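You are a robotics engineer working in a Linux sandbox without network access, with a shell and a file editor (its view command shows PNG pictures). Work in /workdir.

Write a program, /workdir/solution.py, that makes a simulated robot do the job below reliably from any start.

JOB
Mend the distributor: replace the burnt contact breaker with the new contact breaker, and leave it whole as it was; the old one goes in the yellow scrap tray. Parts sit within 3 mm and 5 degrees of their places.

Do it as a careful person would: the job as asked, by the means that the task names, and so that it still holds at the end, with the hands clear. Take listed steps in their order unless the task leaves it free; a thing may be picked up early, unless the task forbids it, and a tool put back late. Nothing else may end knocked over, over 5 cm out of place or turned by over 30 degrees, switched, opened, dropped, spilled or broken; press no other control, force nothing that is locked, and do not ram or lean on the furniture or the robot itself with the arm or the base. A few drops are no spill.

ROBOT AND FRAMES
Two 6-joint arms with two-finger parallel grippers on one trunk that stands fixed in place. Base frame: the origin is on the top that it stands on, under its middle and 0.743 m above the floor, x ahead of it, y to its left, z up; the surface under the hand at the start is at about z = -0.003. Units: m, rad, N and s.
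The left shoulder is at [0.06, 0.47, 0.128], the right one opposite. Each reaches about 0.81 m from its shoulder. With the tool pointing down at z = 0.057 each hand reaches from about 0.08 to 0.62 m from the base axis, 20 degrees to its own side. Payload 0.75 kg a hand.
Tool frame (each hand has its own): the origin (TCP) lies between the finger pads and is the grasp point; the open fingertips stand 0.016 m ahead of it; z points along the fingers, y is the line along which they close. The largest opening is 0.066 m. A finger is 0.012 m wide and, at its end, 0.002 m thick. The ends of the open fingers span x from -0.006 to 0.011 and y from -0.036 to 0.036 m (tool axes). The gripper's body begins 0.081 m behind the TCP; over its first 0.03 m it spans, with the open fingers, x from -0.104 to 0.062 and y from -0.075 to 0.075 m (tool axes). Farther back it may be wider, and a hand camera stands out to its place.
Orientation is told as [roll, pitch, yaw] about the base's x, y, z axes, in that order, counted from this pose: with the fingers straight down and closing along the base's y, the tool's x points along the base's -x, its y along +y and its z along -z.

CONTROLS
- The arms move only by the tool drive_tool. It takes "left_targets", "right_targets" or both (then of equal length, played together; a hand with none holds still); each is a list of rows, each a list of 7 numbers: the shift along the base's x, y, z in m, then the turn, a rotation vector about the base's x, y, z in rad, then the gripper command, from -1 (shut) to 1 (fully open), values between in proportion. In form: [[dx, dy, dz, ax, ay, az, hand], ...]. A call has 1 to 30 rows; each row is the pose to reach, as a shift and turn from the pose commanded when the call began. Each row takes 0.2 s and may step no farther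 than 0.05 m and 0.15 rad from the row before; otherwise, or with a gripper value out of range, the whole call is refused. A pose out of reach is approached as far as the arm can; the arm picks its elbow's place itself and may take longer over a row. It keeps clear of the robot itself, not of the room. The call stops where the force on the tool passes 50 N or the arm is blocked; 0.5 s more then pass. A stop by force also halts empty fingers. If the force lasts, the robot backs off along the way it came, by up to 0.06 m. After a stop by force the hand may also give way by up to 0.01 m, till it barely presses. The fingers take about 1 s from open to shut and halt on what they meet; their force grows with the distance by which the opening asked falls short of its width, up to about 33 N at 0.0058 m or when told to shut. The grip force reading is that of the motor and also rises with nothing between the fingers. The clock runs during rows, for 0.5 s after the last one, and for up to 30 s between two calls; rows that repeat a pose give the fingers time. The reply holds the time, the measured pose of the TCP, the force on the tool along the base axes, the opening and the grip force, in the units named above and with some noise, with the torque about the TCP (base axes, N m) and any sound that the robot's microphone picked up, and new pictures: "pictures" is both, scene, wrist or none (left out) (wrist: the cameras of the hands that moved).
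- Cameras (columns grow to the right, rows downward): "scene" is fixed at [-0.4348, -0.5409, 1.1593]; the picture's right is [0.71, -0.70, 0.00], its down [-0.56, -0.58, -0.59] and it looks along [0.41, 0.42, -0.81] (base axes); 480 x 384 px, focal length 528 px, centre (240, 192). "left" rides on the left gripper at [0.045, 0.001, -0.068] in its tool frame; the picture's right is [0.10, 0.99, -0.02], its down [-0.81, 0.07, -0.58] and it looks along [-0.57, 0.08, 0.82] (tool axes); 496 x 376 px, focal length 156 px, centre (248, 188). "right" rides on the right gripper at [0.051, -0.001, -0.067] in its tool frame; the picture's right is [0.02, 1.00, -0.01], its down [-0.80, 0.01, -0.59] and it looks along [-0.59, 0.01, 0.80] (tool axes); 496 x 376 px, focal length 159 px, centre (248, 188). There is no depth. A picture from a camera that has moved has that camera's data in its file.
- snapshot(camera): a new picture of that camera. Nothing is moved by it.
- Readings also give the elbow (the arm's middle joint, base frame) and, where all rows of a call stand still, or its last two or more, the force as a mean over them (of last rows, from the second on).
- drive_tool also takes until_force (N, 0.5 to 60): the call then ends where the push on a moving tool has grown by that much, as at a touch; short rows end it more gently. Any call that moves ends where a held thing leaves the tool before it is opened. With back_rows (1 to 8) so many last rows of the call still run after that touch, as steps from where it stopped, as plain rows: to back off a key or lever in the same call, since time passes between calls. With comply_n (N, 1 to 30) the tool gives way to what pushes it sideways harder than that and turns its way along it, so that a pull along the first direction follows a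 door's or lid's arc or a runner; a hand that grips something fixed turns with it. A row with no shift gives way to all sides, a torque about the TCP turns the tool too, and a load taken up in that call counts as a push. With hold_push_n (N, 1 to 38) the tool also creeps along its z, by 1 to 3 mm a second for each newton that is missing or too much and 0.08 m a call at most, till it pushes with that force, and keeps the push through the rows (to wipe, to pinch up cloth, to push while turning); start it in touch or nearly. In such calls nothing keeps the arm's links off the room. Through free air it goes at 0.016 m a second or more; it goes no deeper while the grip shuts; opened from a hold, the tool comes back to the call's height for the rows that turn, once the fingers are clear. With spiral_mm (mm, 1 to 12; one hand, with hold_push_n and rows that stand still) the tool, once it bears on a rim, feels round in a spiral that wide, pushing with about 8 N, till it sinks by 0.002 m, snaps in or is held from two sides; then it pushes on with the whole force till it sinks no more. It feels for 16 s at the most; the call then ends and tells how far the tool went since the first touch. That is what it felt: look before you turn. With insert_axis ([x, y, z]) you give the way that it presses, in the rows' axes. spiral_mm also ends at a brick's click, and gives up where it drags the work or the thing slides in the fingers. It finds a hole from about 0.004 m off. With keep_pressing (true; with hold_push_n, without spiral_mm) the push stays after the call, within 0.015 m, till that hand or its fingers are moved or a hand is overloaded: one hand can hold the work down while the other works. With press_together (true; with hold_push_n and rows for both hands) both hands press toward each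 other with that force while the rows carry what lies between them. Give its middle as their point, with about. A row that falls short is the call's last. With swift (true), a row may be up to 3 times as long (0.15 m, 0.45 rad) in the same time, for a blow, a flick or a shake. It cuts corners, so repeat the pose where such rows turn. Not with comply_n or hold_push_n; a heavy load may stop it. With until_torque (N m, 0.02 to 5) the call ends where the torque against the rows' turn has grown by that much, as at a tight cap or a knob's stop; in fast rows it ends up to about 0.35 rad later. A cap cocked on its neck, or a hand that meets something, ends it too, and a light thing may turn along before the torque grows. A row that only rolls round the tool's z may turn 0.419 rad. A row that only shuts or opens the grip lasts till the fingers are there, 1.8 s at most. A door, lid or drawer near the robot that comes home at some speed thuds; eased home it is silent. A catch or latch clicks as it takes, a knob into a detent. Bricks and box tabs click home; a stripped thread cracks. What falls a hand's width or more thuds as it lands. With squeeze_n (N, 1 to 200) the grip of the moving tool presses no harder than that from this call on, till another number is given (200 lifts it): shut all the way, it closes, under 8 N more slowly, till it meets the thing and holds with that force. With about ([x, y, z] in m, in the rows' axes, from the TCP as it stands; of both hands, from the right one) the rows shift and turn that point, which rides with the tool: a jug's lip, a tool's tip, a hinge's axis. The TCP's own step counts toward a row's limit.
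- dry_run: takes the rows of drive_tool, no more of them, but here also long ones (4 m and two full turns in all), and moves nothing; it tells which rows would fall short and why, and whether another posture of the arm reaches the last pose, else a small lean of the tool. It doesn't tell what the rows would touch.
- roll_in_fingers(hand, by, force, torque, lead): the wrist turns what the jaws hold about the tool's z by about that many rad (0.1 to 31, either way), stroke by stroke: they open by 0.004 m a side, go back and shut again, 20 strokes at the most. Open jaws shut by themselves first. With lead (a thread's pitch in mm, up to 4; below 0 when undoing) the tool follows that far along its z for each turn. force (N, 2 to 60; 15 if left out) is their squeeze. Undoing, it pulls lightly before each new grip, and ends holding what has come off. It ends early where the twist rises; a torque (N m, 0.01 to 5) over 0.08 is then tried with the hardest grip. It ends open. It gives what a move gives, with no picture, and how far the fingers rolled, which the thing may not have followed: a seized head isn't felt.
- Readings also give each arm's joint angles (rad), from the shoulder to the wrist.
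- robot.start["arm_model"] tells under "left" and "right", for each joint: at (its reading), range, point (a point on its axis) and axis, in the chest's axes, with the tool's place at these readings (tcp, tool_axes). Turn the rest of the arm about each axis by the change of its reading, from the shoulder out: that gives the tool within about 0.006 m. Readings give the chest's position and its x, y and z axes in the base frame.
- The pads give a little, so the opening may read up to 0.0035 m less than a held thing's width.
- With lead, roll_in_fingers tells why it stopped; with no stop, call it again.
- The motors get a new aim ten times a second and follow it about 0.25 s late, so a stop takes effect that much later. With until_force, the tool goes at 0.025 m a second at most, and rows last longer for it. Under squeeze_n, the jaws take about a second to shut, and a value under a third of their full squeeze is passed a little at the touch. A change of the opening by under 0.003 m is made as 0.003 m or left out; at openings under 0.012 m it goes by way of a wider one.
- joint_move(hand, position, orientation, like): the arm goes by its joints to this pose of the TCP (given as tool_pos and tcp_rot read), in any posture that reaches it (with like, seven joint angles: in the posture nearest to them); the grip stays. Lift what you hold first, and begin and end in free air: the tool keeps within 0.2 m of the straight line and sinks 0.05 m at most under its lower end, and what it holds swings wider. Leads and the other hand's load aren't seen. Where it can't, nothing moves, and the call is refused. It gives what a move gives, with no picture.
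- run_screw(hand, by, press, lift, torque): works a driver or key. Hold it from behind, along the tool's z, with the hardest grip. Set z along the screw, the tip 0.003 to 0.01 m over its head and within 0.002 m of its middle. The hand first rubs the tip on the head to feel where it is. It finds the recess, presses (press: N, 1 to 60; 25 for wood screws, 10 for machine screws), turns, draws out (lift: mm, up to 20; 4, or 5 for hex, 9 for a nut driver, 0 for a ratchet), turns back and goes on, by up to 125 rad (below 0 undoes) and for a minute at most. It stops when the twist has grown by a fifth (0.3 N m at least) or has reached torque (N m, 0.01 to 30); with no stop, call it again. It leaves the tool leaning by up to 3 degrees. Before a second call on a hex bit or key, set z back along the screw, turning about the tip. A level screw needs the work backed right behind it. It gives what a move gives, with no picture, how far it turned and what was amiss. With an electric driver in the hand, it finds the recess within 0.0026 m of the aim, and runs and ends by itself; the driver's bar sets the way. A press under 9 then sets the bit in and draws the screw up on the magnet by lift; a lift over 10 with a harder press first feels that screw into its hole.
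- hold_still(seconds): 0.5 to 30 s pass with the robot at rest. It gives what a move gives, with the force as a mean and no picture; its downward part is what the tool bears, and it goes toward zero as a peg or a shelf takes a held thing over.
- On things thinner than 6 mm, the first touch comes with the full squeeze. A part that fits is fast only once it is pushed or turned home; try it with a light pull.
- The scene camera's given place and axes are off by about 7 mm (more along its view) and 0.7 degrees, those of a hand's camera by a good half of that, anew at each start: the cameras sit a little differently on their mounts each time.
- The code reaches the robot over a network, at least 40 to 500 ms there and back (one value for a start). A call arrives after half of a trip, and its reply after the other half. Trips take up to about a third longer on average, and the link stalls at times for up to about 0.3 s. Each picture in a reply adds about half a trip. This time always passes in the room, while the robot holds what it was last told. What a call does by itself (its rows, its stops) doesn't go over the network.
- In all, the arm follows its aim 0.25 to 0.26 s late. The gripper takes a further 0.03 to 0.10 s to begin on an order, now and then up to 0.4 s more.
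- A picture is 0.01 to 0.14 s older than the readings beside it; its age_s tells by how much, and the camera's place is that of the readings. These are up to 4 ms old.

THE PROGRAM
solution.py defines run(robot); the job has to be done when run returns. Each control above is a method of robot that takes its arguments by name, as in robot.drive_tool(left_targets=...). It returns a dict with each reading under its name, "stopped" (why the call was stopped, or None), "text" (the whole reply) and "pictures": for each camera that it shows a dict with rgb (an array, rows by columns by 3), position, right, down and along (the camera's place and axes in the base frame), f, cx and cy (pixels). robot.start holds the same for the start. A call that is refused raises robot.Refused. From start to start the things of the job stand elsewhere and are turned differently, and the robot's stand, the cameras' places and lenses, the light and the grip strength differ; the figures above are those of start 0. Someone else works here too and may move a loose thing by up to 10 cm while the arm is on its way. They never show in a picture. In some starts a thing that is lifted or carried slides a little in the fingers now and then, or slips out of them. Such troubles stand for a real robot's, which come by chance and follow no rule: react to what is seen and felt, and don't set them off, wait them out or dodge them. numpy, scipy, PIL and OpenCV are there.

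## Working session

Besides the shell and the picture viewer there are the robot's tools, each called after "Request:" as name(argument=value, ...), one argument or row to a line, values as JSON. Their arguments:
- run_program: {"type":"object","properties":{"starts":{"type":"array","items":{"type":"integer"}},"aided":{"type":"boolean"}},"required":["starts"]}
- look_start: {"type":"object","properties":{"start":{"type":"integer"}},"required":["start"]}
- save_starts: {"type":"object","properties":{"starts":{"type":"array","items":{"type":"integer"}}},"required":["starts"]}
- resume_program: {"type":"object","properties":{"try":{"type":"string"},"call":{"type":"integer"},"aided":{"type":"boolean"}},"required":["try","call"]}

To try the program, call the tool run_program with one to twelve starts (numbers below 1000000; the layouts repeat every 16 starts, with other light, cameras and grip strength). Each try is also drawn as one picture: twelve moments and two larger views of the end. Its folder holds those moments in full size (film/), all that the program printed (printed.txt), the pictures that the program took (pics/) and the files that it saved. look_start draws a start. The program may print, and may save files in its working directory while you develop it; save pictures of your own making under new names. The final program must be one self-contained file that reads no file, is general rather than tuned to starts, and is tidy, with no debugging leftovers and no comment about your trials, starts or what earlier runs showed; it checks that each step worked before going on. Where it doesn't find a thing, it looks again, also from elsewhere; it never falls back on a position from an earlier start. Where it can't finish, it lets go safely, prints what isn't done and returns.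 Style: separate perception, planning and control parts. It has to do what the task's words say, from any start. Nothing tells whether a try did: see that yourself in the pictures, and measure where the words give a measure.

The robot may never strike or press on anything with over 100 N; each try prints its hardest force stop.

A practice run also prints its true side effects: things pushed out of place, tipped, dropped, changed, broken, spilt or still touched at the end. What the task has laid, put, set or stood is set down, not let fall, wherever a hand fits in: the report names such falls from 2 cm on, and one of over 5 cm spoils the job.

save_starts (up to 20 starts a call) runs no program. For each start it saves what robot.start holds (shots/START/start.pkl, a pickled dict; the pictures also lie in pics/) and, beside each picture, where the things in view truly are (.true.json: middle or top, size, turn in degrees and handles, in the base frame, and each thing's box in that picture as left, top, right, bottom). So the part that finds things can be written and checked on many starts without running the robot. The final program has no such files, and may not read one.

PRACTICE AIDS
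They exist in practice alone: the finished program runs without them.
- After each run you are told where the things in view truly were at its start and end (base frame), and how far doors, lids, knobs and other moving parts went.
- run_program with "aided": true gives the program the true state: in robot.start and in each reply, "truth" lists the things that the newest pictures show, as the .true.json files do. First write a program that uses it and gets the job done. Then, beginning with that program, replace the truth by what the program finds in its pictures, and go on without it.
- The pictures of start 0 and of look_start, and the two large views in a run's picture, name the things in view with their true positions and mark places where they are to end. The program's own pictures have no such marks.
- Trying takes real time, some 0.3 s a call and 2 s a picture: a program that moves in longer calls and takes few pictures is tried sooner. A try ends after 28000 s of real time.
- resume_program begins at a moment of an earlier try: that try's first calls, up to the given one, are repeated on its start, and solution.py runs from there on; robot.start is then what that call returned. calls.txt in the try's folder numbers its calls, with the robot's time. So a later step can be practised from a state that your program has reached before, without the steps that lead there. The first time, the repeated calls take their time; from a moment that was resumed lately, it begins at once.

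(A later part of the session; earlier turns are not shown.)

```bash
cd /workdir && cat src/70_job.py
```

```text
# ======================================================================================
# The job
# ======================================================================================

class Job:
    """Carries out the repair with one arm at a time, while the other rests."""

    ATTEMPTS, TRIES_IN_ONE_GRIP = 16, 6

    def __init__(self, robot):
        self.arms = [Arm(robot, "left"), Arm(robot, "right")]
        self.arm = self.bench = self.planner = None
        self.held = self.grip = None
        self.tries_in_grip = 0

    def steps(self):
        """What has to be done, in its order."""
        return [("survey the bench", self.survey),
                ("take off the cap", lambda: self.take_off(self.bench.cap)),
                ("take off the rotor arm", lambda: self.take_off(self.bench.rotor)),
                ("take off the dust shield", lambda: self.take_off(self.bench.shield)),
                ("put the burnt breaker in the tray", self.scrap),
                ("fit the new breaker", lambda: self.fit(self.bench.breaker)),
                ("put the dust shield back", lambda: self.fit(self.bench.shield)),
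                ("put the rotor arm back", lambda: self.fit(self.bench.rotor)),
                ("put the cap back", lambda: self.fit(self.bench.cap)),
                ("see that the burnt breaker is still in the tray", self.scrap)]

    # ---- steps ----

    def survey(self):
        calibrator = Calibrator(arm.kin for arm in self.arms)
        for arm in self.arms:
            arm.travel(resting_pose(arm.side))
        for arm in reversed(self.arms):
            for tool in survey_poses(arm.side):
                if arm.kin.margin(tool) > 0.03:
                    arm.travel(tool)
                    calibrator.add(arm.look())
            arm.travel(resting_pose(arm.side))
        calibrator.solve()
        self.bench = Bench(calibrator.views, calibrator.cloud)
        self.planner = Planner(self.bench, [arm.kin for arm in self.arms])

    def take_off(self, part):
        self.persist(part, lambda: self.transfer(part, Stage.STANDING))

    def scrap(self):
        burnt = self.bench.burnt
        self.persist(burnt, lambda: self.lies_in_tray(burnt) or self.transfer(burnt, Stage.GOAL) and self.lies_in_tray(burnt))

    def fit(self, part):
        self.persist(part, lambda: self.transfer(part, Stage.GOAL) and self.secure(part))

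    def persist(self, part, attempt):
        for _ in range(self.ATTEMPTS):
            try:
                self.recover()
                if attempt():
                    return
            except Setback as setback:
                print(f"{part.name}: {setback}; trying again")
        raise StepFailed(f"the {part.name} did not get to its place")

    def transfer(self, part, stage):
        """Take a part and put it down as near to a stage as one grip allows; true if it has got there."""
        stages = list(Stage)[stage:]
        if self.held is None:
            self.take(part, stages)
        return self.put(stages) == stage

    def secure(self, part):
        """Check that a part sits in its seat, and press it home if it does not."""
        in_line, is_home = self.seating(part)
        if in_line and not is_home and part is not self.bench.shield:
            self.press_from_above(part)
            in_line, is_home = self.seating(part)
        return in_line and is_home

    # ---- moving about ----

    def free_arms(self):
        """The arms that may move now, the one in use first."""
        return [self.arm] if self.held else sorted(self.arms, key=lambda arm: arm is not self.arm)

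    def use(self, kin):
        arm = next(arm for arm in self.arms if arm.kin is kin)
        if self.arm not in (None, arm):
            self.go(resting_pose(self.arm.side))
        self.arm = arm

    @property
    def load(self):
        return self.held and self.bench.shape(self.held, inverse(self.grip.tool))

    def try_to_go(self, target):
        space = self.planner.space(self.arm.kin, self.arm.opening, self.load)
        for needed in (NEAR_GAPS[0], MM, -3 * MM):
            if (start := space.way_out(self.arm.goal, needed)) is not None:
                break
        else:
            return False
        route = space.route(start, target)
        if route and not self.arm.creep(start, resistance=8):
            raise Setback("the hand met something on its way")
        for tool in route or ():
            self.arm.travel(tool)
            self.check_hold()
        return bool(route)

    def go(self, target):
        if not self.try_to_go(target):
            raise Setback(f"there is no free way for the {self.arm.hand} arm")

    def open(self, opening):
        if self.held is None and abs(self.arm.aimed_opening - opening) > MM:
            self.arm.grip(opening)

    # ---- looking ----

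    def look_from(self, tools):
        views = []
        for tool in tools:
            if self.try_to_go(tool):
                self.open(FULL_OPENING)
                views.append(self.arm.look(self.load))
        return views

    def look_round(self, part, count=3, least_rise=0.032):
        """Views of where a part is believed to be, with the hand that much above it; if need be by the other arm."""
        for arm in self.free_arms():
            space = self.planner.space(arm.kin, FULL_OPENING, self.load)
            if tools := space.viewpoints(part.thing, self.bench.things(part), count + part.fallen, least_rise):
                self.use(arm.kin)
                if views := self.look_from(tools[::1 if arm.meant[5] < 0 else -1]):
                    return views
        return []

    def look_over(self):
        """Views of the whole bench."""
        views = []
        for arm in self.free_arms():
            self.use(arm.kin)
            space = self.planner.space(arm.kin, FULL_OPENING, self.load)
            views += self.look_from([view.tool for view in self.bench.overview
                                     if view.kin is arm.kin and space.gap(view.tool) >= TRAVEL_GAP])
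        return views

    def search(self, part):
        """Look over the bench, and closely at all that may be the part."""
        last_seen = part.thing
        for _ in range(2):
            views = self.look_over()
            if part is self.bench.tray:
                self.bench.spot_tray(views)
            else:
                any(self.examine(part, guess) for guess in self.bench.suspects(part, views))
            if not part.lost:
                return
            part.thing, part.fallen = last_seen, part is not self.bench.tray
        raise StepFailed(f"the {part.name} is nowhere to be seen")

    def examine(self, part, guess):
        part.thing = guess
        self.mind_cap(part, guess.frame)
        self.use(self.planner.nearest_arm(guess))
        views = self.look_round(part, least_rise=0.032 + part.fallen * guess.ball[1])
        return bool(views) and self.bench.measure(part, views)

    def inspect(self, part):
        """Measure a part from close by; gives the views."""
        views = self.look_round(part)
        if not views:
            raise StepFailed(f"there is no way to look at the {part.name}")
        if not self.bench.measure(part, views):
            raise Setback(f"the {part.name} is not where it should be")
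        return views

    def check_neighbours(self, part, views):
        """See to the other loose things that these views do not show in their places."""
        for other in self.bench.parts:
            if other is not part and not other.seated and self.bench.seems_gone(other, views):
                self.check_place(other)

    def check_place(self, part):
        """See from above that a loose thing is where it was."""
        if self.held is None:
            self.use(self.planner.nearest_arm(part.thing))
        part.lost = any(self.bench.has_moved(part, view) for view in self.look_round(part, 1, 0.06))
        if part.lost:
            raise Setback(f"the {part.name} has been moved")

    def mind_cap(self, part, place):
        """Check on the parked cap before the hand goes low near it, since it is tall enough to be in the way."""
        cap = self.bench.cap
        if not (part is cap or cap.seated or self.bench.is_on_top(place)) and cap.thing:
            if distance(cap.thing.frame, place) < 0.28:
                self.check_place(cap)

    def lies_in_tray(self, part):
        if part is self.held or not self.bench.is_in_tray(part):
            return False
        self.check_place(self.bench.tray)
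        self.inspect(part)
        return self.bench.is_in_tray(part)

    def seating(self, part):
        """Whether a part is in line with its seat, and whether it is all the way down."""
        views = self.inspect(part)
        part.thing, _ = fit_edges(part.thing, views, leeway(2, 3, 4, 3 if part.period else 0), self.bench.things(part))
        miss = difference(part.thing.frame, part.seat)
        most_proud = 0.6 * MM if part.clicks and not self.arm.clicked else 2 * MM
        return (np.hypot(*miss[:2]) < 2.8 * MM and abs(miss[5]) < 3.2 * DEG,
                -3 * MM < miss[2] < most_proud and np.hypot(*miss[3:5]) < 3.5 * DEG)

    # ---- taking ----

    def take(self, part, stages):
        self.mind_cap(part, part.thing.frame)
        self.use(self.planner.nearest_arm(part.thing) if part.fallen else self.planner.choose_grip(part, stages)[0])
        self.check_neighbours(part, self.inspect(part))
        kin, grip, way = self.planner.choose_grip(part, stages)
        lift = self.planner.lift(part, part.thing.frame)
        self.use(kin)
        self.open(self.planner.opening(grip.hold))
        try:
            self.reach_round(part, grip, way)
            self.close_on(part, grip)
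        except Setback:
            self.planner.bad_tools.append(way.end)
            raise
        if not self.arm.creep(shifted(self.arm.goal, lift * UP), resistance=25):
            raise Setback("it does not come up")
        self.check_hold()

    def reach_round(self, part, grip, way):
        self.go(way.hover)
        if self.bench.has_moved(part, self.arm.look()):
            raise Setback("it has been moved")
        if not self.arm.creep(way.entry):
            raise Setback("the hand met something on its way")
        play = (self.arm.opening - grip.hold.width * self.bench.scale * MM) / 2
        self.arm.line_up(way, PAD_POINT, np.clip(play / 3, 0.7 * MM, 1.2 * MM))
        if self.bench.has_moved(part, self.arm.look()):
            raise Setback("it has been moved")
        if not self.arm.creep(way.end) and np.linalg.norm(difference(way.end, self.arm.tool)[:3]) > 4 * MM:
            self.arm.move(way.entry, 5 * MM)
            raise Setback("the fingers did not get round it")

    def close_on(self, part, grip):
        self.arm.grip(0, squeeze_n=part.squeeze)
        if not self.fits_fingers(grip):
            self.release(grip)
            raise Setback("the fingers did not close on it")
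        self.arm.relax()
        in_hand = part.thing.at(inverse(self.arm.tool) @ part.thing.frame)
        axis = in_hand.frame[:3, 2]
        squared = in_hand.turned(np.cross(axis, unit(axis * [1, 0, 1])), PAD_POINT)
        centred = shifted(squared.frame, -squared.to_world(grip.hold.point) * [0, 1, 0])
        self.held, self.grip, self.tries_in_grip = part, Grip(inverse(centred), grip.hold), 0
        part.thing, part.seated = None, False

    def fits_fingers(self, grip):
        width = grip.hold.width * self.bench.scale * MM
        return max(width - 4.5 * MM, MM) < self.arm.opening < width + 4 * MM

    def check_hold(self):
        if self.held and not self.fits_fingers(self.grip):
            raise Setback("it has slipped out of the fingers")

    # ---- putting down ----

    def check_grip(self):
        """See how the held part lies in the fingers; gives how far it has moved there."""
        view = self.arm.look()
        believed = self.bench.shape(self.held, view.tool @ inverse(self.grip.tool))
        seen, score = fit_in_hand(believed, view, self.bench.things(), is_round=not self.held.period)
        if score < Bench.GLIMPSED:
            return 0.0
        self.grip = Grip(inverse(seen.frame) @ view.tool, self.grip.hold)
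        return seen.offset_from(believed)

    def choose_way(self, stages):
        return self.planner.choose_way(self.arm.kin, self.held, self.grip, stages)

    def put(self, stages):
        part = self.held
        self.tries_in_grip += 1
        if self.tries_in_grip > self.TRIES_IN_ONE_GRIP:
            stages = [stage for stage in stages if stage != Stage.GOAL]
        self.check_grip()
        stage, way = self.choose_way(stages)
        if part.scrap and stage == Stage.GOAL:
            self.check_place(self.bench.tray)
        self.mind_cap(part, way.end)
        for _ in range(3):
            self.go(way.hover)
            slid = self.check_grip()
            stage, way = self.choose_way(list(Stage)[stage:])
            if slid < 1.5 * MM and distance(way.hover, self.arm.goal) < 5 * MM:
                break
        else:
            self.go(way.hover)
        if not self.arm.creep(way.entry):
            raise Setback("it met something on its way")
        at_seat = stage == Stage.GOAL and not part.scrap
        if at_seat:
            self.insert(part, way)
        else:
            self.set_down(way)
        part.thing, part.seated = self.bench.shape(part, way.end @ inverse(self.grip.tool)), at_seat
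        part.fallen = not at_seat and (part.fallen or tilt(part.thing.frame) > 10 * DEG)
        self.release(self.grip)
        return stage

    def set_down(self, way):
        if self.arm.creep(shifted(way.end, -14 * MM * UP)) or self.arm.tool[2, 3] > way.end[2, 3] + 7 * MM:
            self.planner.bad_spots.append(way.end[:3, 3])
            self.arm.move(way.entry, 5 * MM)
            raise Setback("it did not come to rest where it should")
        self.arm.relax()

    def insert(self, part, way):
        arm = self.arm
        arm.clicked = False
        arm.line_up(way, inverse(self.grip.tool)[:3, 3], 0.6 * MM)
        if self.check_grip() > 1.5 * MM:
            arm.move(way.entry, 5 * MM)
            raise Setback("it has slid in the fingers")
        for seeks_left in (2, 1, 0):
            arm.creep(at_height(arm.goal, way.end[2, 3] - 3 * MM), steer=False, resistance=9 - 2 * seeks_left)
            if arm.tool[2, 3] - way.end[2, 3] < 2.8 * MM or arm.clicked:
                break
            if not seeks_left:
                arm.move(way.entry, 5 * MM)
                raise Setback("it caught before its seat")
            arm.seek()
        arm.press(32 if part.clicks else 10)

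    def press_from_above(self, part):
        arms = sorted(self.arms, key=lambda arm: arm is not self.arm)
        arm, way = next(((arm, way) for arm in arms if (way := self.planner.pressing_way(arm.kin, part))), (None, None))
        if arm is None:
            raise StepFailed(f"no hand gets at the top of the {part.name}")
        self.use(arm.kin)
        self.open(0)
        self.go(way.hover)
        arm.creep(way.entry)
        arm.line_up(way, PAD_POINT, 1.5 * MM)
        arm.clicked = False
        arm.creep(shifted(way.end, -8 * MM * UP), steer=False)
        arm.press(42 if part.clicks else 20)
        arm.creep(way.entry)

    def release(self, grip):
        """Open the fingers and draw them back."""
        self.held = self.grip = None
        self.arm.grip(self.planner.opening(grip.hold))
        self.arm.creep(self.arm.goal @ pose([0, 0, -0.024]))

    # ---- when things go wrong ----

    def recover(self):
        """Open the hand if its part has left the grip, and find whatever is lost."""
        if self.held and not (self.arm.holding and self.fits_fingers(self.grip)):
            part, grip = self.held, self.grip
            part.thing = self.bench.dropped(part, self.arm.tool @ inverse(grip.tool))
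            part.lost = part.fallen = True
            self.held = self.grip = None
            self.arm.grip(self.planner.opening(grip.hold))
        for part in (self.bench.cap, *reversed(self.bench.parts)):
            if part.lost:
                self.search(part)

    def let_go(self):
        """Set down what is held, and take the hands out of the way."""
        if self.held:
            self.persist(self.held, lambda: self.held is None or self.put(list(Stage)[1:]))
        if self.arm:
            self.go(resting_pose(self.arm.side))


def run(robot):
    job = Job(robot)
    steps = job.steps()
    try:
        while steps:
            steps[0][1]()
            steps.pop(0)
        print("The distributor is mended.")
    except (StepFailed, robot.Refused) as failure:
        print(f"Stopped: {failure}. Not done: {', '.join(name for name, _ in steps)}.")
    try:
        job.let_go()
    except (StepFailed, robot.Refused) as failure:
        print(f"The hands are not clear: {failure}.")
```

```bash
cd /workdir && grep -n '!!!!\|=====' runs/036_start127/out.txt | cut -c1-200; ls runs/036_start127; tail -3 runs/036_start127/out.txt | cut -c1-300
```

```text
1:#0 ===== 0 survey the bench t=0
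6:#64 ===== 1 take off the cap t=109
40:#134 ===== 2 take off the rotor arm t=218
80:#204 ===== 3 take off the dust shield t=305
118:#269 ===== 4 put the burnt breaker in the tray t=387
148:#318 !!!! burnt breaker: dropped on purpose; trying again
238:#471 !!!! burnt breaker: the burnt breaker is not where it should be; trying again
407:#717 !!!! Stopped: the burnt breaker is nowhere to be seen. Not done: put the burnt breaker in the tray, fit the new breaker, put the dust shield back, put the rotor arm back, put the cap back, se
calls.txt
ck_134_s2.pkl
ck_269_s4.pkl
ck_64_s1.pkl
film.png
out.txt
printed.txt
solution.py
#717   measure burnt breaker False [  42.00 -112.00    0.89] yaw 0.0 tilt 0.0 TRUE [  77.00 -167.00    2.00] yaw -1.0 tilt 0
#717 !!!! Stopped: the burnt breaker is nowhere to be seen. Not done: put the burnt breaker in the tray, fit the new breaker, put the dust shield back, put the rotor arm back, put the cap back, see that the burnt breaker is still in the tray.
#719    travel r [ 200.00 -400.00  310.00] yaw -0 lean 0 miss [-1.44 -1.25  0.96]
```

```bash
cd /workdir && cat src/30_fit.py src/40_find.py
```

```text
# ======================================================================================
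# Perception: fitting shapes to pictures
# ======================================================================================

FAINT_EDGE = 5.0  # colour change a pixel at which an edge counts half


def edge_normals(view, points, directions):
    """Pixels of edge points, the edges' normals there, and how long a piece each stands for."""
    pixels = view.project(points)
    along = view.project(points + MM * directions) - pixels
    return pixels, unit(along)[:, ::-1] * [1, -1], np.minimum(np.linalg.norm(along, axis=1) / 1.5, 1)


def edge_profiles(view, pixels, normals, offsets):
    """Contrast across each edge, at these offsets along its normal."""
    spots = pixels[:, None] + np.r_[offsets[0] - 0.5, offsets, offsets[-1] + 0.5][:, None] * normals[:, None]
    along = (normals[:, ::-1] * [0.7, -0.7])[:, None]
    colours = (view.colours(spots - along) + view.colours(spots + along)) / 2
    return np.linalg.norm(colours[:, 2:] - colours[:, :-2], axis=2)


def nearest_edges(view, pixels, normals, reach):
    """Distance to the likeliest edge along each normal, and how far it can be trusted."""
    offsets = np.arange(-np.ceil(2 * reach + 2), np.ceil(2 * reach + 2) + 0.1, 0.5)
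    contrast = edge_profiles(view, pixels, normals, offsets)
    before, here, after = contrast[:, :-2], contrast[:, 1:-1], contrast[:, 2:]
    place = offsets[1:-1] + 0.25 * (after - before) / np.maximum(2 * here - before - after, 1e-6)
    trust = ((here >= before) & (here > after)) * here ** 2 / (here ** 2 + FAINT_EDGE ** 2)
    trust = trust * (0.5 + 0.5 * here / (here + 5 * FAINT_EDGE)) / (1 + (place / reach) ** 2) ** 2
    trust *= (here / (ndimage.maximum_filter1d(here, 13, axis=1) + 1e-6)) ** 2  # halos of sharpened edges
    best = np.arange(len(pixels)), trust.argmax(1)
    return np.clip(place[best], offsets[0], offsets[-1]), trust[best]


def edge_sensitivity(view, points, normals):
    """Pixels by which each point moves along its normal for a metre along each base axis."""
    local = (points - view.eye) @ view.camera[:3, :3]
    in_camera = np.c_[normals, -np.sum(normals * local[:, :2], 1) / local[:, 2]]
    return in_camera * view.focal / local[:, 2:] @ view.camera[:3, :3].T


def fit_edges(thing, views, spread, others=(), reaches=(2, 1.5, 1, 1, 1), axes=np.eye(3)):
    """Move a thing until its edges lie on those of the pictures.

    `spread` tells how far it may be off: shift and turn along `axes`, and relative size.
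    Returns the thing and the share of its edges that were found.
    """
    prior, axes = thing, block_diag(axes, axes, 1)
    stiffness = axes @ np.diag(np.maximum(spread, 1e-7) ** -2.0) @ axes.T
    found = 0.0
    for reach in reaches:
        hessian = stiffness.copy()
        pull = stiffness @ np.r_[difference(prior.frame, thing.frame), np.log(prior.scale / thing.scale)]
        found, expected = 0.0, 1e-6
        for view in views:
            points, directions = thing.visible_edges(view, [*others, *view.hand])
            if len(points) == 0:
                continue
            pixels, normals, lengths = edge_normals(view, points, directions)
            offsets, trust = nearest_edges(view, pixels, normals, reach)
            by_shift, lever = edge_sensitivity(view, points, normals), points - thing.position
            rows = np.c_[by_shift, np.cross(lever, by_shift), np.sum(lever * by_shift, 1)]
            weighted = rows.T * trust * lengths / reach ** 2
            hessian, pull = hessian + weighted @ rows, pull + weighted @ offsets
            found, expected = found + trust @ lengths, expected + lengths.sum()
        step = np.linalg.solve(hessian, pull)
        thing = Thing(thing.solids, displaced(thing.frame, step), thing.scale * np.exp(step[6]))
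        found /= expected
    return thing, found


def leeway(side, height, lean, turn, size=0.0):
    """Spread for `fit_edges`, from millimetres and degrees."""
    return np.array([side * MM, side * MM, height * MM, lean * DEG, lean * DEG, turn * DEG, size])


def log_colours(colours):
    return np.log(np.maximum(colours, 0) + 8)


def paint_scores(colours, backdrop):
    """How well colours suit each of the paints, from -1 to 1, against a backdrop's colour."""
    logs = log_colours(colours)
    red, yellow = logs[..., 0] - logs[..., 1], logs[..., 1] - logs[..., 2]
    lighter = logs.mean(-1) - log_colours(backdrop).mean()
    is_red = (red - 0.33) / 0.15
    is_yellow = (yellow - 0.3 - 3 * np.maximum(red - 0.3, 0)) / 0.15
    plain = 1 - np.maximum(is_red, is_yellow)
    return np.tanh(np.stack([np.minimum(is_red, 2 - is_yellow), is_yellow, np.minimum((-lighter - 0.4) / 0.3, plain),
                             np.minimum((lighter - 0.2) / 0.2, plain), np.minimum(0.3, plain)], -1))


def look_up(image, pixels):
    pixels = pixels.astype(np.float32)
    return cv2.remap(image, pixels[..., 0], pixels[..., 1], cv2.INTER_LINEAR, borderMode=cv2.BORDER_REPLICATE)


class Matcher:
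    """Rates poses of a thing near one place by the paints and edges that the views show."""

    EDGE_WEIGHT = 4.0

    def __init__(self, near, views, others=(), paint_weight=1.0):
        self.views, self.others, self.paint_weight = views, list(others), paint_weight
        self.paints = [self._paint_map(view, *near.ball) for view in views]
        self.edges = [view.edge_field for view in views]

    @staticmethod
    def _paint_map(view, centre, radius):
        rows, columns = np.indices(view.hand_mask.shape)
        column, row = view.project(centre)
        away = np.hypot(rows - row, columns - column) / view.focal * np.linalg.norm(centre - view.eye) / radius
        around = (away > 0.8) & (away < 2.2) & ~view.hand_mask
        scores = paint_scores(view.smooth, np.median(view.smooth[around if around.any() else ~around], 0))
        scores[view.hand_mask, PAINTS.index("black")] = 0.5
        return scores.astype(np.float32)

    def tally(self, thing, shifts, with_edges=True):
        """For each shift of the thing, the agreement of its paints and their area, and that of its edges and their length."""
        paint, edge = np.zeros((2, len(shifts)))
        area = length = 1e-6
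        for view, paint_map, edge_map in zip(self.views, self.paints, self.edges):
            points, paints = thing.visible_surface(view, [*self.others, *view.hand])
            if len(points) == 0:
                continue
            scores = view.sample(paint_map, points, shifts)[:, np.arange(len(points)), paints]
            weights = np.bincount(paints)[paints] ** -0.5  # a small patch of another paint tells much
            paint, area = paint + scores @ weights, area + weights.sum()
            points, directions = thing.visible_edges(view, [*self.others, *view.hand]) if with_edges else ((), ())
            if len(points):
                _, normals, lengths = edge_normals(view, points, directions)
                weights = lengths[:, None] * normals[:, [0, 0, 1]] * normals[:, [0, 1, 1]] * [1, 2, 1]
                field = view.sample(edge_map, points, shifts)
                edge, length = edge + field.reshape(len(shifts), -1) @ np.float32(weights.ravel()), length + lengths.sum()
        return paint, area, edge, length

    def rate(self, thing, shifts, with_edges=True):
        paint, area, edge, length = self.tally(thing, shifts, with_edges)
        return self.paint_weight * paint / area + self.EDGE_WEIGHT * edge / length

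    def score(self, thing):
        return self.rate(thing, np.zeros((1, 3)))[0]

    def best(self, things, shifts, count=1, with_edges=True):
        """The likeliest of these poses, each under its best shift."""
        ranked, batches = [], np.array_split(shifts, 1 + len(shifts) // 3000)
        for thing in things:
            scores = np.concatenate([self.rate(thing, batch, with_edges) for batch in batches])
            ranked.append((scores.max(), thing.at(shifted(thing.frame, shifts[scores.argmax()]))))
        return [thing for _, thing in sorted(ranked, key=lambda entry: -entry[0])[:count]]


class TumbleMatcher(Matcher):
    """Rates poses by how much they explain that the other things do not, so that very different ones compare."""

    CHANCE = 0.2, 0.15  # agreement of paints and of edges that tells nothing

    def __init__(self, near, views, others, floor, blur):
        super().__init__(near, views, others)
        self.floor = floor
        _, self.area, _, self.length = Matcher(near, views).tally(near, np.zeros((1, 3)))
        for index, view in enumerate(views):
            known = np.zeros(view.hand_mask.shape, bool)
            for thing in others:
                points, _ = thing.visible_edges(view, others)
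                known[tuple(view.project(points).round().astype(int).T[::-1])] = True
            edges = view.edge_field * np.float32(np.where(ndimage.binary_dilation(known, np.ones((3, 3))), 0.3, 1))[..., None]
            width = blur * view.focal / np.linalg.norm(near.centre - view.eye)
            self.edges[index] = cv2.GaussianBlur(edges, (0, 0), max(width, 0.1))
            for paint, scores in zip(PAINTS, np.moveaxis(self.paints[index], 2, 0)):
                alike = view.mask([Thing([s for s in t.solids if s.paint == paint], t.frame, t.scale) for t in others])
                scores[alike] = np.minimum(scores[alike], 2 * self.CHANCE[0])

    def rate(self, thing, shifts, with_edges=True):
        paint, area, edge, length = self.tally(thing, shifts, with_edges)
        sunk = np.maximum(self.floor - 3 * MM - thing.lowest - shifts[:, 2], 0)
        return ((paint - self.CHANCE[0] * area) / self.area - 0.05 * sunk / MM
                + self.EDGE_WEIGHT * (edge - self.CHANCE[1] * length) / self.length)


def lattice(step, *spans):
    """Shifts on a grid that reaches by the `spans` vectors to either side."""
    counts = [int(np.ceil(np.linalg.norm(span) / step)) for span in spans]
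    return np.array(list(itertools.product(*(np.linspace(-1, 1, 2 * n + 1) for n in counts)))) @ np.array(spans)


def level_lattice(step, span):
    return lattice(step, [span, 0, 0], [0, span, 0])


def angles(step, span):
    """Angles to either side of zero, or all round if `span` is a half turn."""
    count = int(np.ceil(span / step - 1e-6))
    return np.linspace(-span, span, 2 * count + 1)[int(span >= np.pi):]


# ======================================================================================
# Perception: finding things
# ======================================================================================

class TopView:
    """The colours of the working area on one level, from sight lines that pass the known things."""

    CELL = 2 * MM

    def __init__(self, views, height, things=()):
        x, y = np.meshgrid(np.arange(-0.08, 0.36, self.CELL), np.arange(-0.45, 0.45, self.CELL), indexing="ij")
        self.points = np.stack([x, y, np.full_like(x, height)], -1)
        scores, tints, count = (np.zeros((*x.shape, depth)) for depth in (len(PAINTS), 3, 1))
        for view in views:
            pixels, sight = view.project(self.points), self.points - view.eye
            covered = ndimage.binary_dilation(view.mask([*things, *view.hand]), iterations=2)
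            shown = ((-sight[..., 2] > 0.4 * np.linalg.norm(sight, axis=-1)) & view.contains(self.points)
                     & (look_up(np.uint8(covered), pixels) == 0))
            if shown.any():
                colours = view.colours(pixels)[shown]
                backdrop = np.median(colours, 0)
                scores[shown] += paint_scores(colours, backdrop)
                tints[shown] += log_colours(colours) - log_colours(backdrop)
                count[shown] += 1
        self.scores, self.tints = (scores - 0.5) / (count + 0.5), tints / np.maximum(count, 1)
        self.certainty = np.minimum(count / 4, 1)

    def _blurred(self, image, width):
        return cv2.GaussianBlur(image, (0, 0), width / self.CELL).reshape(image.shape)

    def _peaks(self, score, spacing, least):
        peaks = (score == ndimage.maximum_filter(score, int(2 * spacing / self.CELL))) & (score > least)
        return list(self.points[peaks][np.argsort(-score[peaks])])

    def spots(self, paint, radius):
        """Middles of the patches of this paint, the clearest first."""
        return self._peaks(self._blurred(self.scores[..., PAINTS.index(paint)], radius / 2), 2 * radius, -0.7)

    def new_spots(self, earlier, radius):
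        """Middles of the patches that an earlier top view does not show, the clearest first."""
        change, certainty = self.tints - earlier.tints, self.certainty
        change -= self._blurred(change * certainty, 2 * radius) / self._blurred(certainty + 1e-6, 2 * radius)
        change -= change.mean(-1, keepdims=True) / 2  # shadows come and go
        score = self._blurred(np.linalg.norm(change * certainty, axis=-1), radius / 3)
        return self._peaks(score, 1.25 * radius, 0.1)

    def largest_patch(self, paint):
        labels, _ = ndimage.label(ndimage.binary_opening(self.scores[..., PAINTS.index(paint)] > 0.4, iterations=2))
        sizes = np.bincount(labels.ravel())[1:]
        return self.points[labels == 1 + sizes.argmax()] if len(sizes) else np.zeros((0, 3))


def turns_of(thing, span, step=15 * DEG, about=None):
    """The thing turned about the vertical, by up to `span` either way."""
    return [thing.turned(UP * angle, thing.position if about is None else about) for angle in angles(step, span)]


def settle(guesses, views, others, shift, rise):
    """Fit a resting thing that is near one of the guesses; also gives its score."""
    matcher = Matcher(guesses[0], views, others)
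    fits = []
    for rough in matcher.best(guesses, level_lattice(2 * MM, shift), 3, with_edges=False):
        turn = 10 * DEG if len(guesses) > 1 else 0
        near, = matcher.best(turns_of(rough, turn, 5 * DEG), level_lattice(0.8 * MM, min(shift, 4 * MM)))
        fits.append(fit_edges(near, views, leeway(2, rise / MM, 0, 0.4 * turn / DEG), others)[0])
    scores = [matcher.score(fit) for fit in fits]
    return fits[np.argmax(scores)], max(scores)


def attitudes(period, step):
    """Orientations all round, for a thing that looks the same after a turn of `period` about its axis."""
    return [rot_z(azimuth) @ rot_y(tip) @ rot_z(spin - azimuth) for tip in np.linspace(0, np.pi, 1 + round(np.pi / step))
            for azimuth in np.linspace(0, 2 * np.pi, max(1, round(2 * np.pi * np.sin(tip) / step)), endpoint=False)
            for spin in np.linspace(0, period, max(1, round(period / step)), endpoint=False)]


def fit_tumbled(guess, period, views, others, floor):
    """Fit a thing that lies any way up somewhere near a guess; also gives how much it explains."""
    centre, radius = guess.centroid, guess.ball[1]
    rough, matcher = (TumbleMatcher(guess, views, others, floor, blur) for blur in (radius / 25, 0))
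    centred = pose(-apply(inverse(guess.frame), centre))

    def all_round(middle, step):
        return [guess.at(pose(middle, axes) @ centred) for axes in attitudes(period, step)]

    def refined(thing):
        near, = rough.best([thing], lattice(radius / 20, *radius / 7 * np.eye(3)))
        return fit_edges(near, views, leeway(3, 3, 10, 10), others, (3, 2.5, 2, 1.5, 1, 1))[0]

    wide, narrow = lattice(radius / 6, *np.diag([30, 30, 24]) * MM), lattice(radius / 10, *radius / 5.1 * np.eye(3))
    middle = np.median([blob.centroid for blob in rough.best(all_round(centre, 90 * DEG), wide, 3)], 0)
    starts = rough.best(all_round(middle, 22.5 * DEG), narrow, 16) + rough.best(turns_of(guess, period / 2), narrow, 2)
    best = max(map(refined, starts), key=matcher.score)
    for _ in range(4):
        turns = [angle * DEG * axis for axis in best.frame[:3, :3].T for angle in (-12, 12, 180)]
        best, last = max([best, *(refined(best.turned(turn)) for turn in turns)], key=matcher.score), best
        if matcher.score(best) < matcher.score(last) + 0.01:
            break
    return best, matcher.score(best)


def fit_in_hand(thing, view, others, is_round):
    """Fit a held thing, which may have slid and turned between the pads; also gives its score."""
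    axes, pads = view.tool[:3, :3], apply(view.tool, PAD_POINT)
    shifts = lattice(0.8 * MM, 8 * MM * axes[:, 0], 8 * MM * axes[:, 2])
    turns = [5 * DEG * (swing * axes[:, 1] + spin * thing.frame[:3, 2])
             for swing in (0, -1, 1) for spin in ((0,) if is_round else (0, -1, 1, -2, 2))]
    matcher = Matcher(thing, [view], others, paint_weight=0.25)

    def fitted(start, swing):
        spread = np.r_[np.array([0.7, 0.4, 0.5]) * MM, np.array([swing, swing, 0 if is_round else 2]) * DEG, 0]
        return fit_edges(start, [view], spread, others, axes=axes)[0]

    def merit(fit):
        return matcher.score(fit) - 0.02 * fit.offset_from(thing) / MM

    best = fitted(thing, 0.3)
    for _ in range(6):
        starts = matcher.best([best.turned(turn, pads) for turn in turns], shifts, 3)
        rival = max((fitted(start, 1.0) for start in starts), key=merit)
        if merit(rival) < merit(best) + 0.05:
            break
        best = rival
    return best, matcher.score(best)


def clearness(camera, thing, others):
    """How large and how completely a camera sees a thing."""
    shown, _ = thing.visible_surface(camera, [*others, *camera.hand], 14)
    return len(shown) ** 2 / np.sum((thing.centre - camera.eye) ** 2)


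def clearest_views(views, thing, others, count):
    worth = np.array([clearness(view, thing, others) for view in views])
    return [views[index] for index in np.argsort(-worth)[:count] if worth[index] > 0]


def find_seated_cap(views):
    """The cap on the distributor, with its x axis pointing away from the vacuum can."""
    for spot in TopView(views, 1.5 * BODY_HEIGHT * MM).spots("red", 0.03)[:3]:
        guesses = [Thing(CAP, pose([*spot[:2], BODY_HEIGHT * scale * MM], rot_z(turn * DEG)), scale)
                   for scale in np.arange(0.96, 1.21, 0.04) for turn in range(0, 90, 15)]
        middling = guesses[len(guesses) // 2]
        matcher = Matcher(middling, clearest_views(views, middling, (), 6), paint_weight=0.5)
        fits = []
        for rough in matcher.best(guesses, lattice(3 * MM, *15 * MM * np.eye(3)), 3):
            near, = matcher.best(turns_of(rough, 8 * DEG, 4 * DEG), lattice(MM, *2 * MM * np.eye(3)))
            fits.append(fit_edges(near, views, leeway(4, 4, 0, 5, 0.03), reaches=(3, 2, 2, 1.5, 1, 1, 1))[0])
        cap = max(fits, key=matcher.score)
        if matcher.score(cap) > 1.2:
            return max((cap.turned(UP * quarter * np.pi / 2, cap.position) for quarter in range(4)),
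                       key=lambda turned: stand_score(turned, views))
    raise StepFailed("the distributor is not in sight")


def stand_score(cap, views):
    """How well the views show the distributor's foot and vacuum can where this cap has them."""
    plate, pedestal, can = stand_under(cap)
    return sum(Matcher(thing, clearest_views(views, thing, others, 5), others).score(thing)
               for thing, others in ((plate, [cap, pedestal, can]), (can, [cap, pedestal])))


def find_mast(views, others):
    """Where the robot's own mast stands as the calibrated arms see it."""
    foot = Thing(MAST_FOOT, pose())
    near = clearest_views(views, foot, others, 10)
    foot, = Matcher(foot, near, others).best([foot], lattice(1.5 * MM, *np.diag([12, 12, 4]) * MM))
    return fit_edges(foot, near, leeway(3, 2, 0, 0), others)[0].frame


def find_leaflet(cloud, floor):
    """A wedge behind the board on which most of the cloud's points lie."""
    points = cloud[(cloud[:, 2] > floor + 0.02) & (cloud[:, 2] < 0.4) & (np.hypot(cloud[:, 0] - 0.2, cloud[:, 1]) < 0.45)]
    if len(points) < 30:
        raise StepFailed("the leaflet's stand is not in sight")
    a, b, c = points[np.random.default_rng(0).integers(len(points), size=(3, 300))]
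    normals = unit(np.cross(b - a, c - a) + 1e-9)
    level = np.abs(normals @ points.T - np.sum(normals * a, 1)[:, None]) < 4 * MM
    board = points[level[level.sum(1).argmax()]]
    normal = np.linalg.svd(board - board.mean(0), full_matrices=False)[2][2]
    normal *= np.sign(normal[0])
    frame = pose([*board.mean(0)[:2], floor], rot_z(np.arctan2(normal[1], normal[0])))
    local = apply(inverse(frame), board) / MM
    top, slope = local[:, 2].max() + 20, -normal[2] / np.hypot(*normal[:2])
    foot, ridge = slope * (np.array([0, top]) - local[:, 2].mean())
    profile = [(foot, 0), (ridge, top), (ridge + 60, top), (ridge + 60, 0)]
    ends = local[:, 1].min() - 35, local[:, 1].max() + 35
    return Thing([Loft("light", *([(x, end, z) for x, z in profile] for end in ends))], frame)


def find_tray(views, floor, things):
    """The yellow tray, or None."""
    patch = TopView(views, floor + TRAY_HEIGHT * MM, things).largest_patch("yellow")
    if len(patch) * TopView.CELL ** 2 < 0.06 ** 2:
        return None
    middle, sides, angle = cv2.minAreaRect(np.float32(patch[:, :2] / MM))
    rough = Thing(tray(*sides), pose([*np.multiply(middle, MM), floor], rot_z(angle * DEG)))
    return fit_edges(rough, clearest_views(views, rough, things, 6), leeway(3, 0, 0, 3, 0.03), things, (3, 2, 1.5, 1))[0]
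```

```bash
cd /workdir && ./lg 036_start127 269 720 | cut -c1-220 | head -90; ./lg 036_start127 460 475 f | cut -c1-220
```

```text
#269 ===== 4 put the burnt breaker in the tray t=387
#269   choose_grip burnt breaker R w 25.4 [ 90.62  62.67 113.69] yaw 6 lean 0 cpu 0.6
#283   measure burnt breaker True [87.41 61.57 94.37] yaw -83.9 tilt 0.3 TRUE [86.00 63.00 93.00] yaw -85.0 tilt 0
#283   choose_grip burnt breaker R w 25.4 [ 90.62  62.67 113.69] yaw 6 lean 0 cpu 0.6
#284    grip 34.2 -> 34.0 {}
#309    grip 0.0 -> 25.7 {'squeeze_n': 200}
#317 DROP burnt breaker lift [ 90.53  63.82 133.56] yaw 6 lean 1
#318 !!!! burnt breaker: dropped on purpose; trying again
#319    grip 34.2 -> 33.8 {}
#328    grip 66.0 -> 65.8 {}
#354    grip 66.0 -> 64.5 {}
#377   suspects burnt breaker 24 views [[102, 64, 94], [156, 206, 1], [58, 234, 1], [154, 240, 1], [124, 132, 1], [42, -112, 1]] TRUE [86.00 63.00 93.00] yaw -85.0 tilt 0
#385   fallen burnt breaker 4 views [87.17 61.45 93.58] yaw -84.0 tilt 0.7 c [ 87.12  62.06 101.88] score 1.69 cpu 45
#385   measure burnt breaker True [87.17 61.45 93.58] yaw -84.0 tilt 0.7 TRUE [86.00 63.00 93.00] yaw -85.0 tilt 0
#395   fallen burnt breaker 4 views [87.07 61.05 94.40] yaw -85.1 tilt 1.7 c [ 86.82  61.92 102.68] score 1.80 cpu 53
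#395   measure burnt breaker True [87.07 61.05 94.40] yaw -85.1 tilt 1.7 TRUE [86.00 63.00 93.00] yaw -85.0 tilt 0
#395   choose_grip burnt breaker R w 25.4 [ 89.95  62.42 113.75] yaw 5 lean 2 cpu 0.6
#397    grip 34.2 -> 33.8 {}
#415    grip 0.0 -> 25.7 {'squeeze_n': 200}
#423   in hand: moved [-1.06 -0.39 -0.33] [-0.28  1.38 -2.62] score 1.46 [ 87.97  62.61 112.21] yaw -82.5 tilt 0.4 TRUE [ 86.00  63.00 110.00] yaw -83.0 tilt 0 w 25.7
#436   in hand: moved [ 0.13 -0.00  0.11] [-0.04 -0.02  0.11] score 1.52 [  82.72 -169.43   22.73] yaw -0.0 tilt 1.9 TRUE [  76.00 -169.00   22.00] yaw -1.0 tilt 1 w 25.7
#442    creep r -> False dir [ 0.01  0.05 -1.00] miss [-0.21  0.44 12.08] [ 0.17 -0.06 -0.22] 25.7/3 19.7/2 16.9/2 13.9/2 12.2/8 12.0/18
#444    grip 34.2 -> 33.8 {}
#459    grip 66.0 -> 65.8 {}
#471   fallen burnt breaker 4 views [  82.82 -167.05    3.65] yaw -0.3 tilt 0.0 c [  82.11 -167.05   11.95] score 1.30 cpu 52
#471   measure burnt breaker False [  83.01 -167.65    5.15] yaw 0.0 tilt 1.6 TRUE [  77.00 -167.00    2.00] yaw -1.0 tilt 0
#471 !!!! burnt breaker: the burnt breaker is not where it should be; trying again
#521   suspects burnt breaker 24 views [[102, 64, 94], [82, -166, 1], [156, 206, 1], [60, 238, 1], [124, 132, 1], [42, -112, 1]] TRUE [  77.00 -167.00    2.00] yaw -1.0 tilt 0
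#530   fallen burnt breaker 4 views [114.10  64.79 106.89] yaw -17.9 tilt 115.7 c [106.88  64.42 102.78] score 0.13 cpu 44
#530   measure burnt breaker False [101.89  63.85  94.37] yaw 0.0 tilt 0.0 TRUE [  77.00 -167.00    2.00] yaw -1.0 tilt 0
#540   fallen burnt breaker 4 views [  82.74 -167.04    3.80] yaw -0.1 tilt 0.0 c [  82.03 -167.04   12.09] score 1.27 cpu 48
#540   measure burnt breaker False [  82.00 -166.00    0.89] yaw 0.0 tilt 0.0 TRUE [  77.00 -167.00    2.00] yaw -1.0 tilt 0
#556   fallen burnt breaker 4 views [165.55 193.19   5.23] yaw 32.6 tilt 92.0 c [157.32 192.05   4.86] score 0.56 cpu 42
#556   measure burnt breaker False [156.00 206.00   0.89] yaw 0.0 tilt 0.0 TRUE [  77.00 -167.00    2.00] yaw -1.0 tilt 0
#568   fallen burnt breaker 4 views [ 97.83 283.19   2.93] yaw 122.0 tilt 82.5 c [ 90.82 278.83   4.02] score -0.12 cpu 43
#568   measure burnt breaker False [ 60.00 238.00   0.89] yaw 0.0 tilt 0.0 TRUE [  77.00 -167.00    2.00] yaw -1.0 tilt 0
#583   fallen burnt breaker 4 views [119.18 125.77   4.84] yaw 19.0 tilt 89.3 c [126.69 129.36   5.16] score -2.08 cpu 43
#583   measure burnt breaker False [124.00 132.00   0.89] yaw 0.0 tilt 0.0 TRUE [  77.00 -167.00    2.00] yaw -1.0 tilt 0
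#594   fallen burnt breaker 4 views [  28.23 -115.65    6.29] yaw 27.8 tilt 103.8 c [  33.87 -121.46    4.34] score -0.41 cpu 46
#594   measure burnt breaker False [  42.00 -112.00    0.89] yaw 0.0 tilt 0.0 TRUE [  77.00 -167.00    2.00] yaw -1.0 tilt 0
#644   suspects burnt breaker 24 views [[102, 64, 94], [82, -166, 1], [158, 206, 1], [58, 234, 1], [124, 132, 1], [42, -112, 1]] TRUE [  77.00 -167.00    2.00] yaw -1.0 tilt 0
#653   fallen burnt breaker 4 views [116.97  65.14 101.05] yaw -169.7 tilt 115.5 c [109.21  64.67  98.08] score 0.00 cpu 36
#653   measure burnt breaker False [101.89  63.85  94.37] yaw 0.0 tilt 0.0 TRUE [  77.00 -167.00    2.00] yaw -1.0 tilt 0
#663   fallen burnt breaker 4 views [  82.89 -167.00    3.54] yaw -0.1 tilt 0.0 c [  82.18 -167.00   11.83] score 1.27 cpu 39
#663   measure burnt breaker False [  82.00 -166.00    0.89] yaw 0.0 tilt 0.0 TRUE [  77.00 -167.00    2.00] yaw -1.0 tilt 0
#679   fallen burnt breaker 4 views [163.85 191.53   4.63] yaw -179.9 tilt 92.0 c [155.54 191.98   4.51] score 0.57 cpu 36
#679   measure burnt breaker False [158.00 206.00   0.89] yaw 0.0 tilt 0.0 TRUE [  77.00 -167.00    2.00] yaw -1.0 tilt 0
#691   fallen burnt breaker 4 views [ 96.06 274.88   1.07] yaw -96.4 tilt 32.9 c [ 91.68 276.24   8.02] score 0.08 cpu 41
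#691   measure burnt breaker False [ 58.00 234.00   0.89] yaw 0.0 tilt 0.0 TRUE [  77.00 -167.00    2.00] yaw -1.0 tilt 0
#706   fallen burnt breaker 4 views [133.49 131.12   5.73] yaw -154.3 tilt 85.5 c [125.43 129.28   6.71] score -1.81 cpu 39
#706   measure burnt breaker False [124.00 132.00   0.89] yaw 0.0 tilt 0.0 TRUE [  77.00 -167.00    2.00] yaw -1.0 tilt 0
#717   fallen burnt breaker 4 views [  27.99 -115.64    7.19] yaw 18.5 tilt 108.0 c [  33.92 -120.93    4.72] score -0.50 cpu 39
#717   measure burnt breaker False [  42.00 -112.00    0.89] yaw 0.0 tilt 0.0 TRUE [  77.00 -167.00    2.00] yaw -1.0 tilt 0
#717 !!!! Stopped: the burnt breaker is nowhere to be seen. Not done: put the burnt breaker in the tray, fit the new breaker, put the dust shield back, put the rotor arm back, put the cap back, see that the burnt breaker
#460   has_moved scrap tray False TRUE [  76.00 -167.00   -2.00] yaw -174.0 tilt 0
#461    travel r [  62.35 -132.79   53.93] yaw -60 lean 0 miss [0.78 1.17 0.44]
#463    travel r [  41.93 -192.79   78.93] yaw -60 lean 0 miss [ 0.82 -1.44 -0.23]
#464    travel r [  -4.25 -217.43   53.93] yaw 30 lean 0 miss [-0.41  0.08  1.73]
#466    travel r [  82.35 -167.43   78.93] yaw 90 lean 0 miss [-0.30 -0.63 -0.48]
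#467    travel r [  82.35 -167.43   53.93] yaw 90 lean 0 miss [ 0.08 -1.10 -0.94]
#469    travel r [ 116.99 -147.43   78.93] yaw -150 lean 0 miss [ 0.03  0.76 -0.15]
#470    travel r [ 116.99 -147.43   53.93] yaw -150 lean 0 miss [ 0.32 -0.68 -0.79]
#471   fallen burnt breaker 4 views [  82.82 -167.05    3.65] yaw -0.3 tilt 0.0 c [  82.11 -167.05   11.95] score 1.30 cpu 52
#471   measure burnt breaker False [  83.01 -167.65    5.15] yaw 0.0 tilt 1.6 TRUE [  77.00 -167.00    2.00] yaw -1.0 tilt 0
#471 !!!! burnt breaker: the burnt breaker is not where it should be; trying again
#473    travel r [ 194.77 -290.17  308.56] yaw 36 lean 17 miss [ 0.37 -1.09  2.19]
#475    travel r [ 153.89 -190.22  314.85] yaw -23 lean 21 miss [1.11 0.87 0.35]
```

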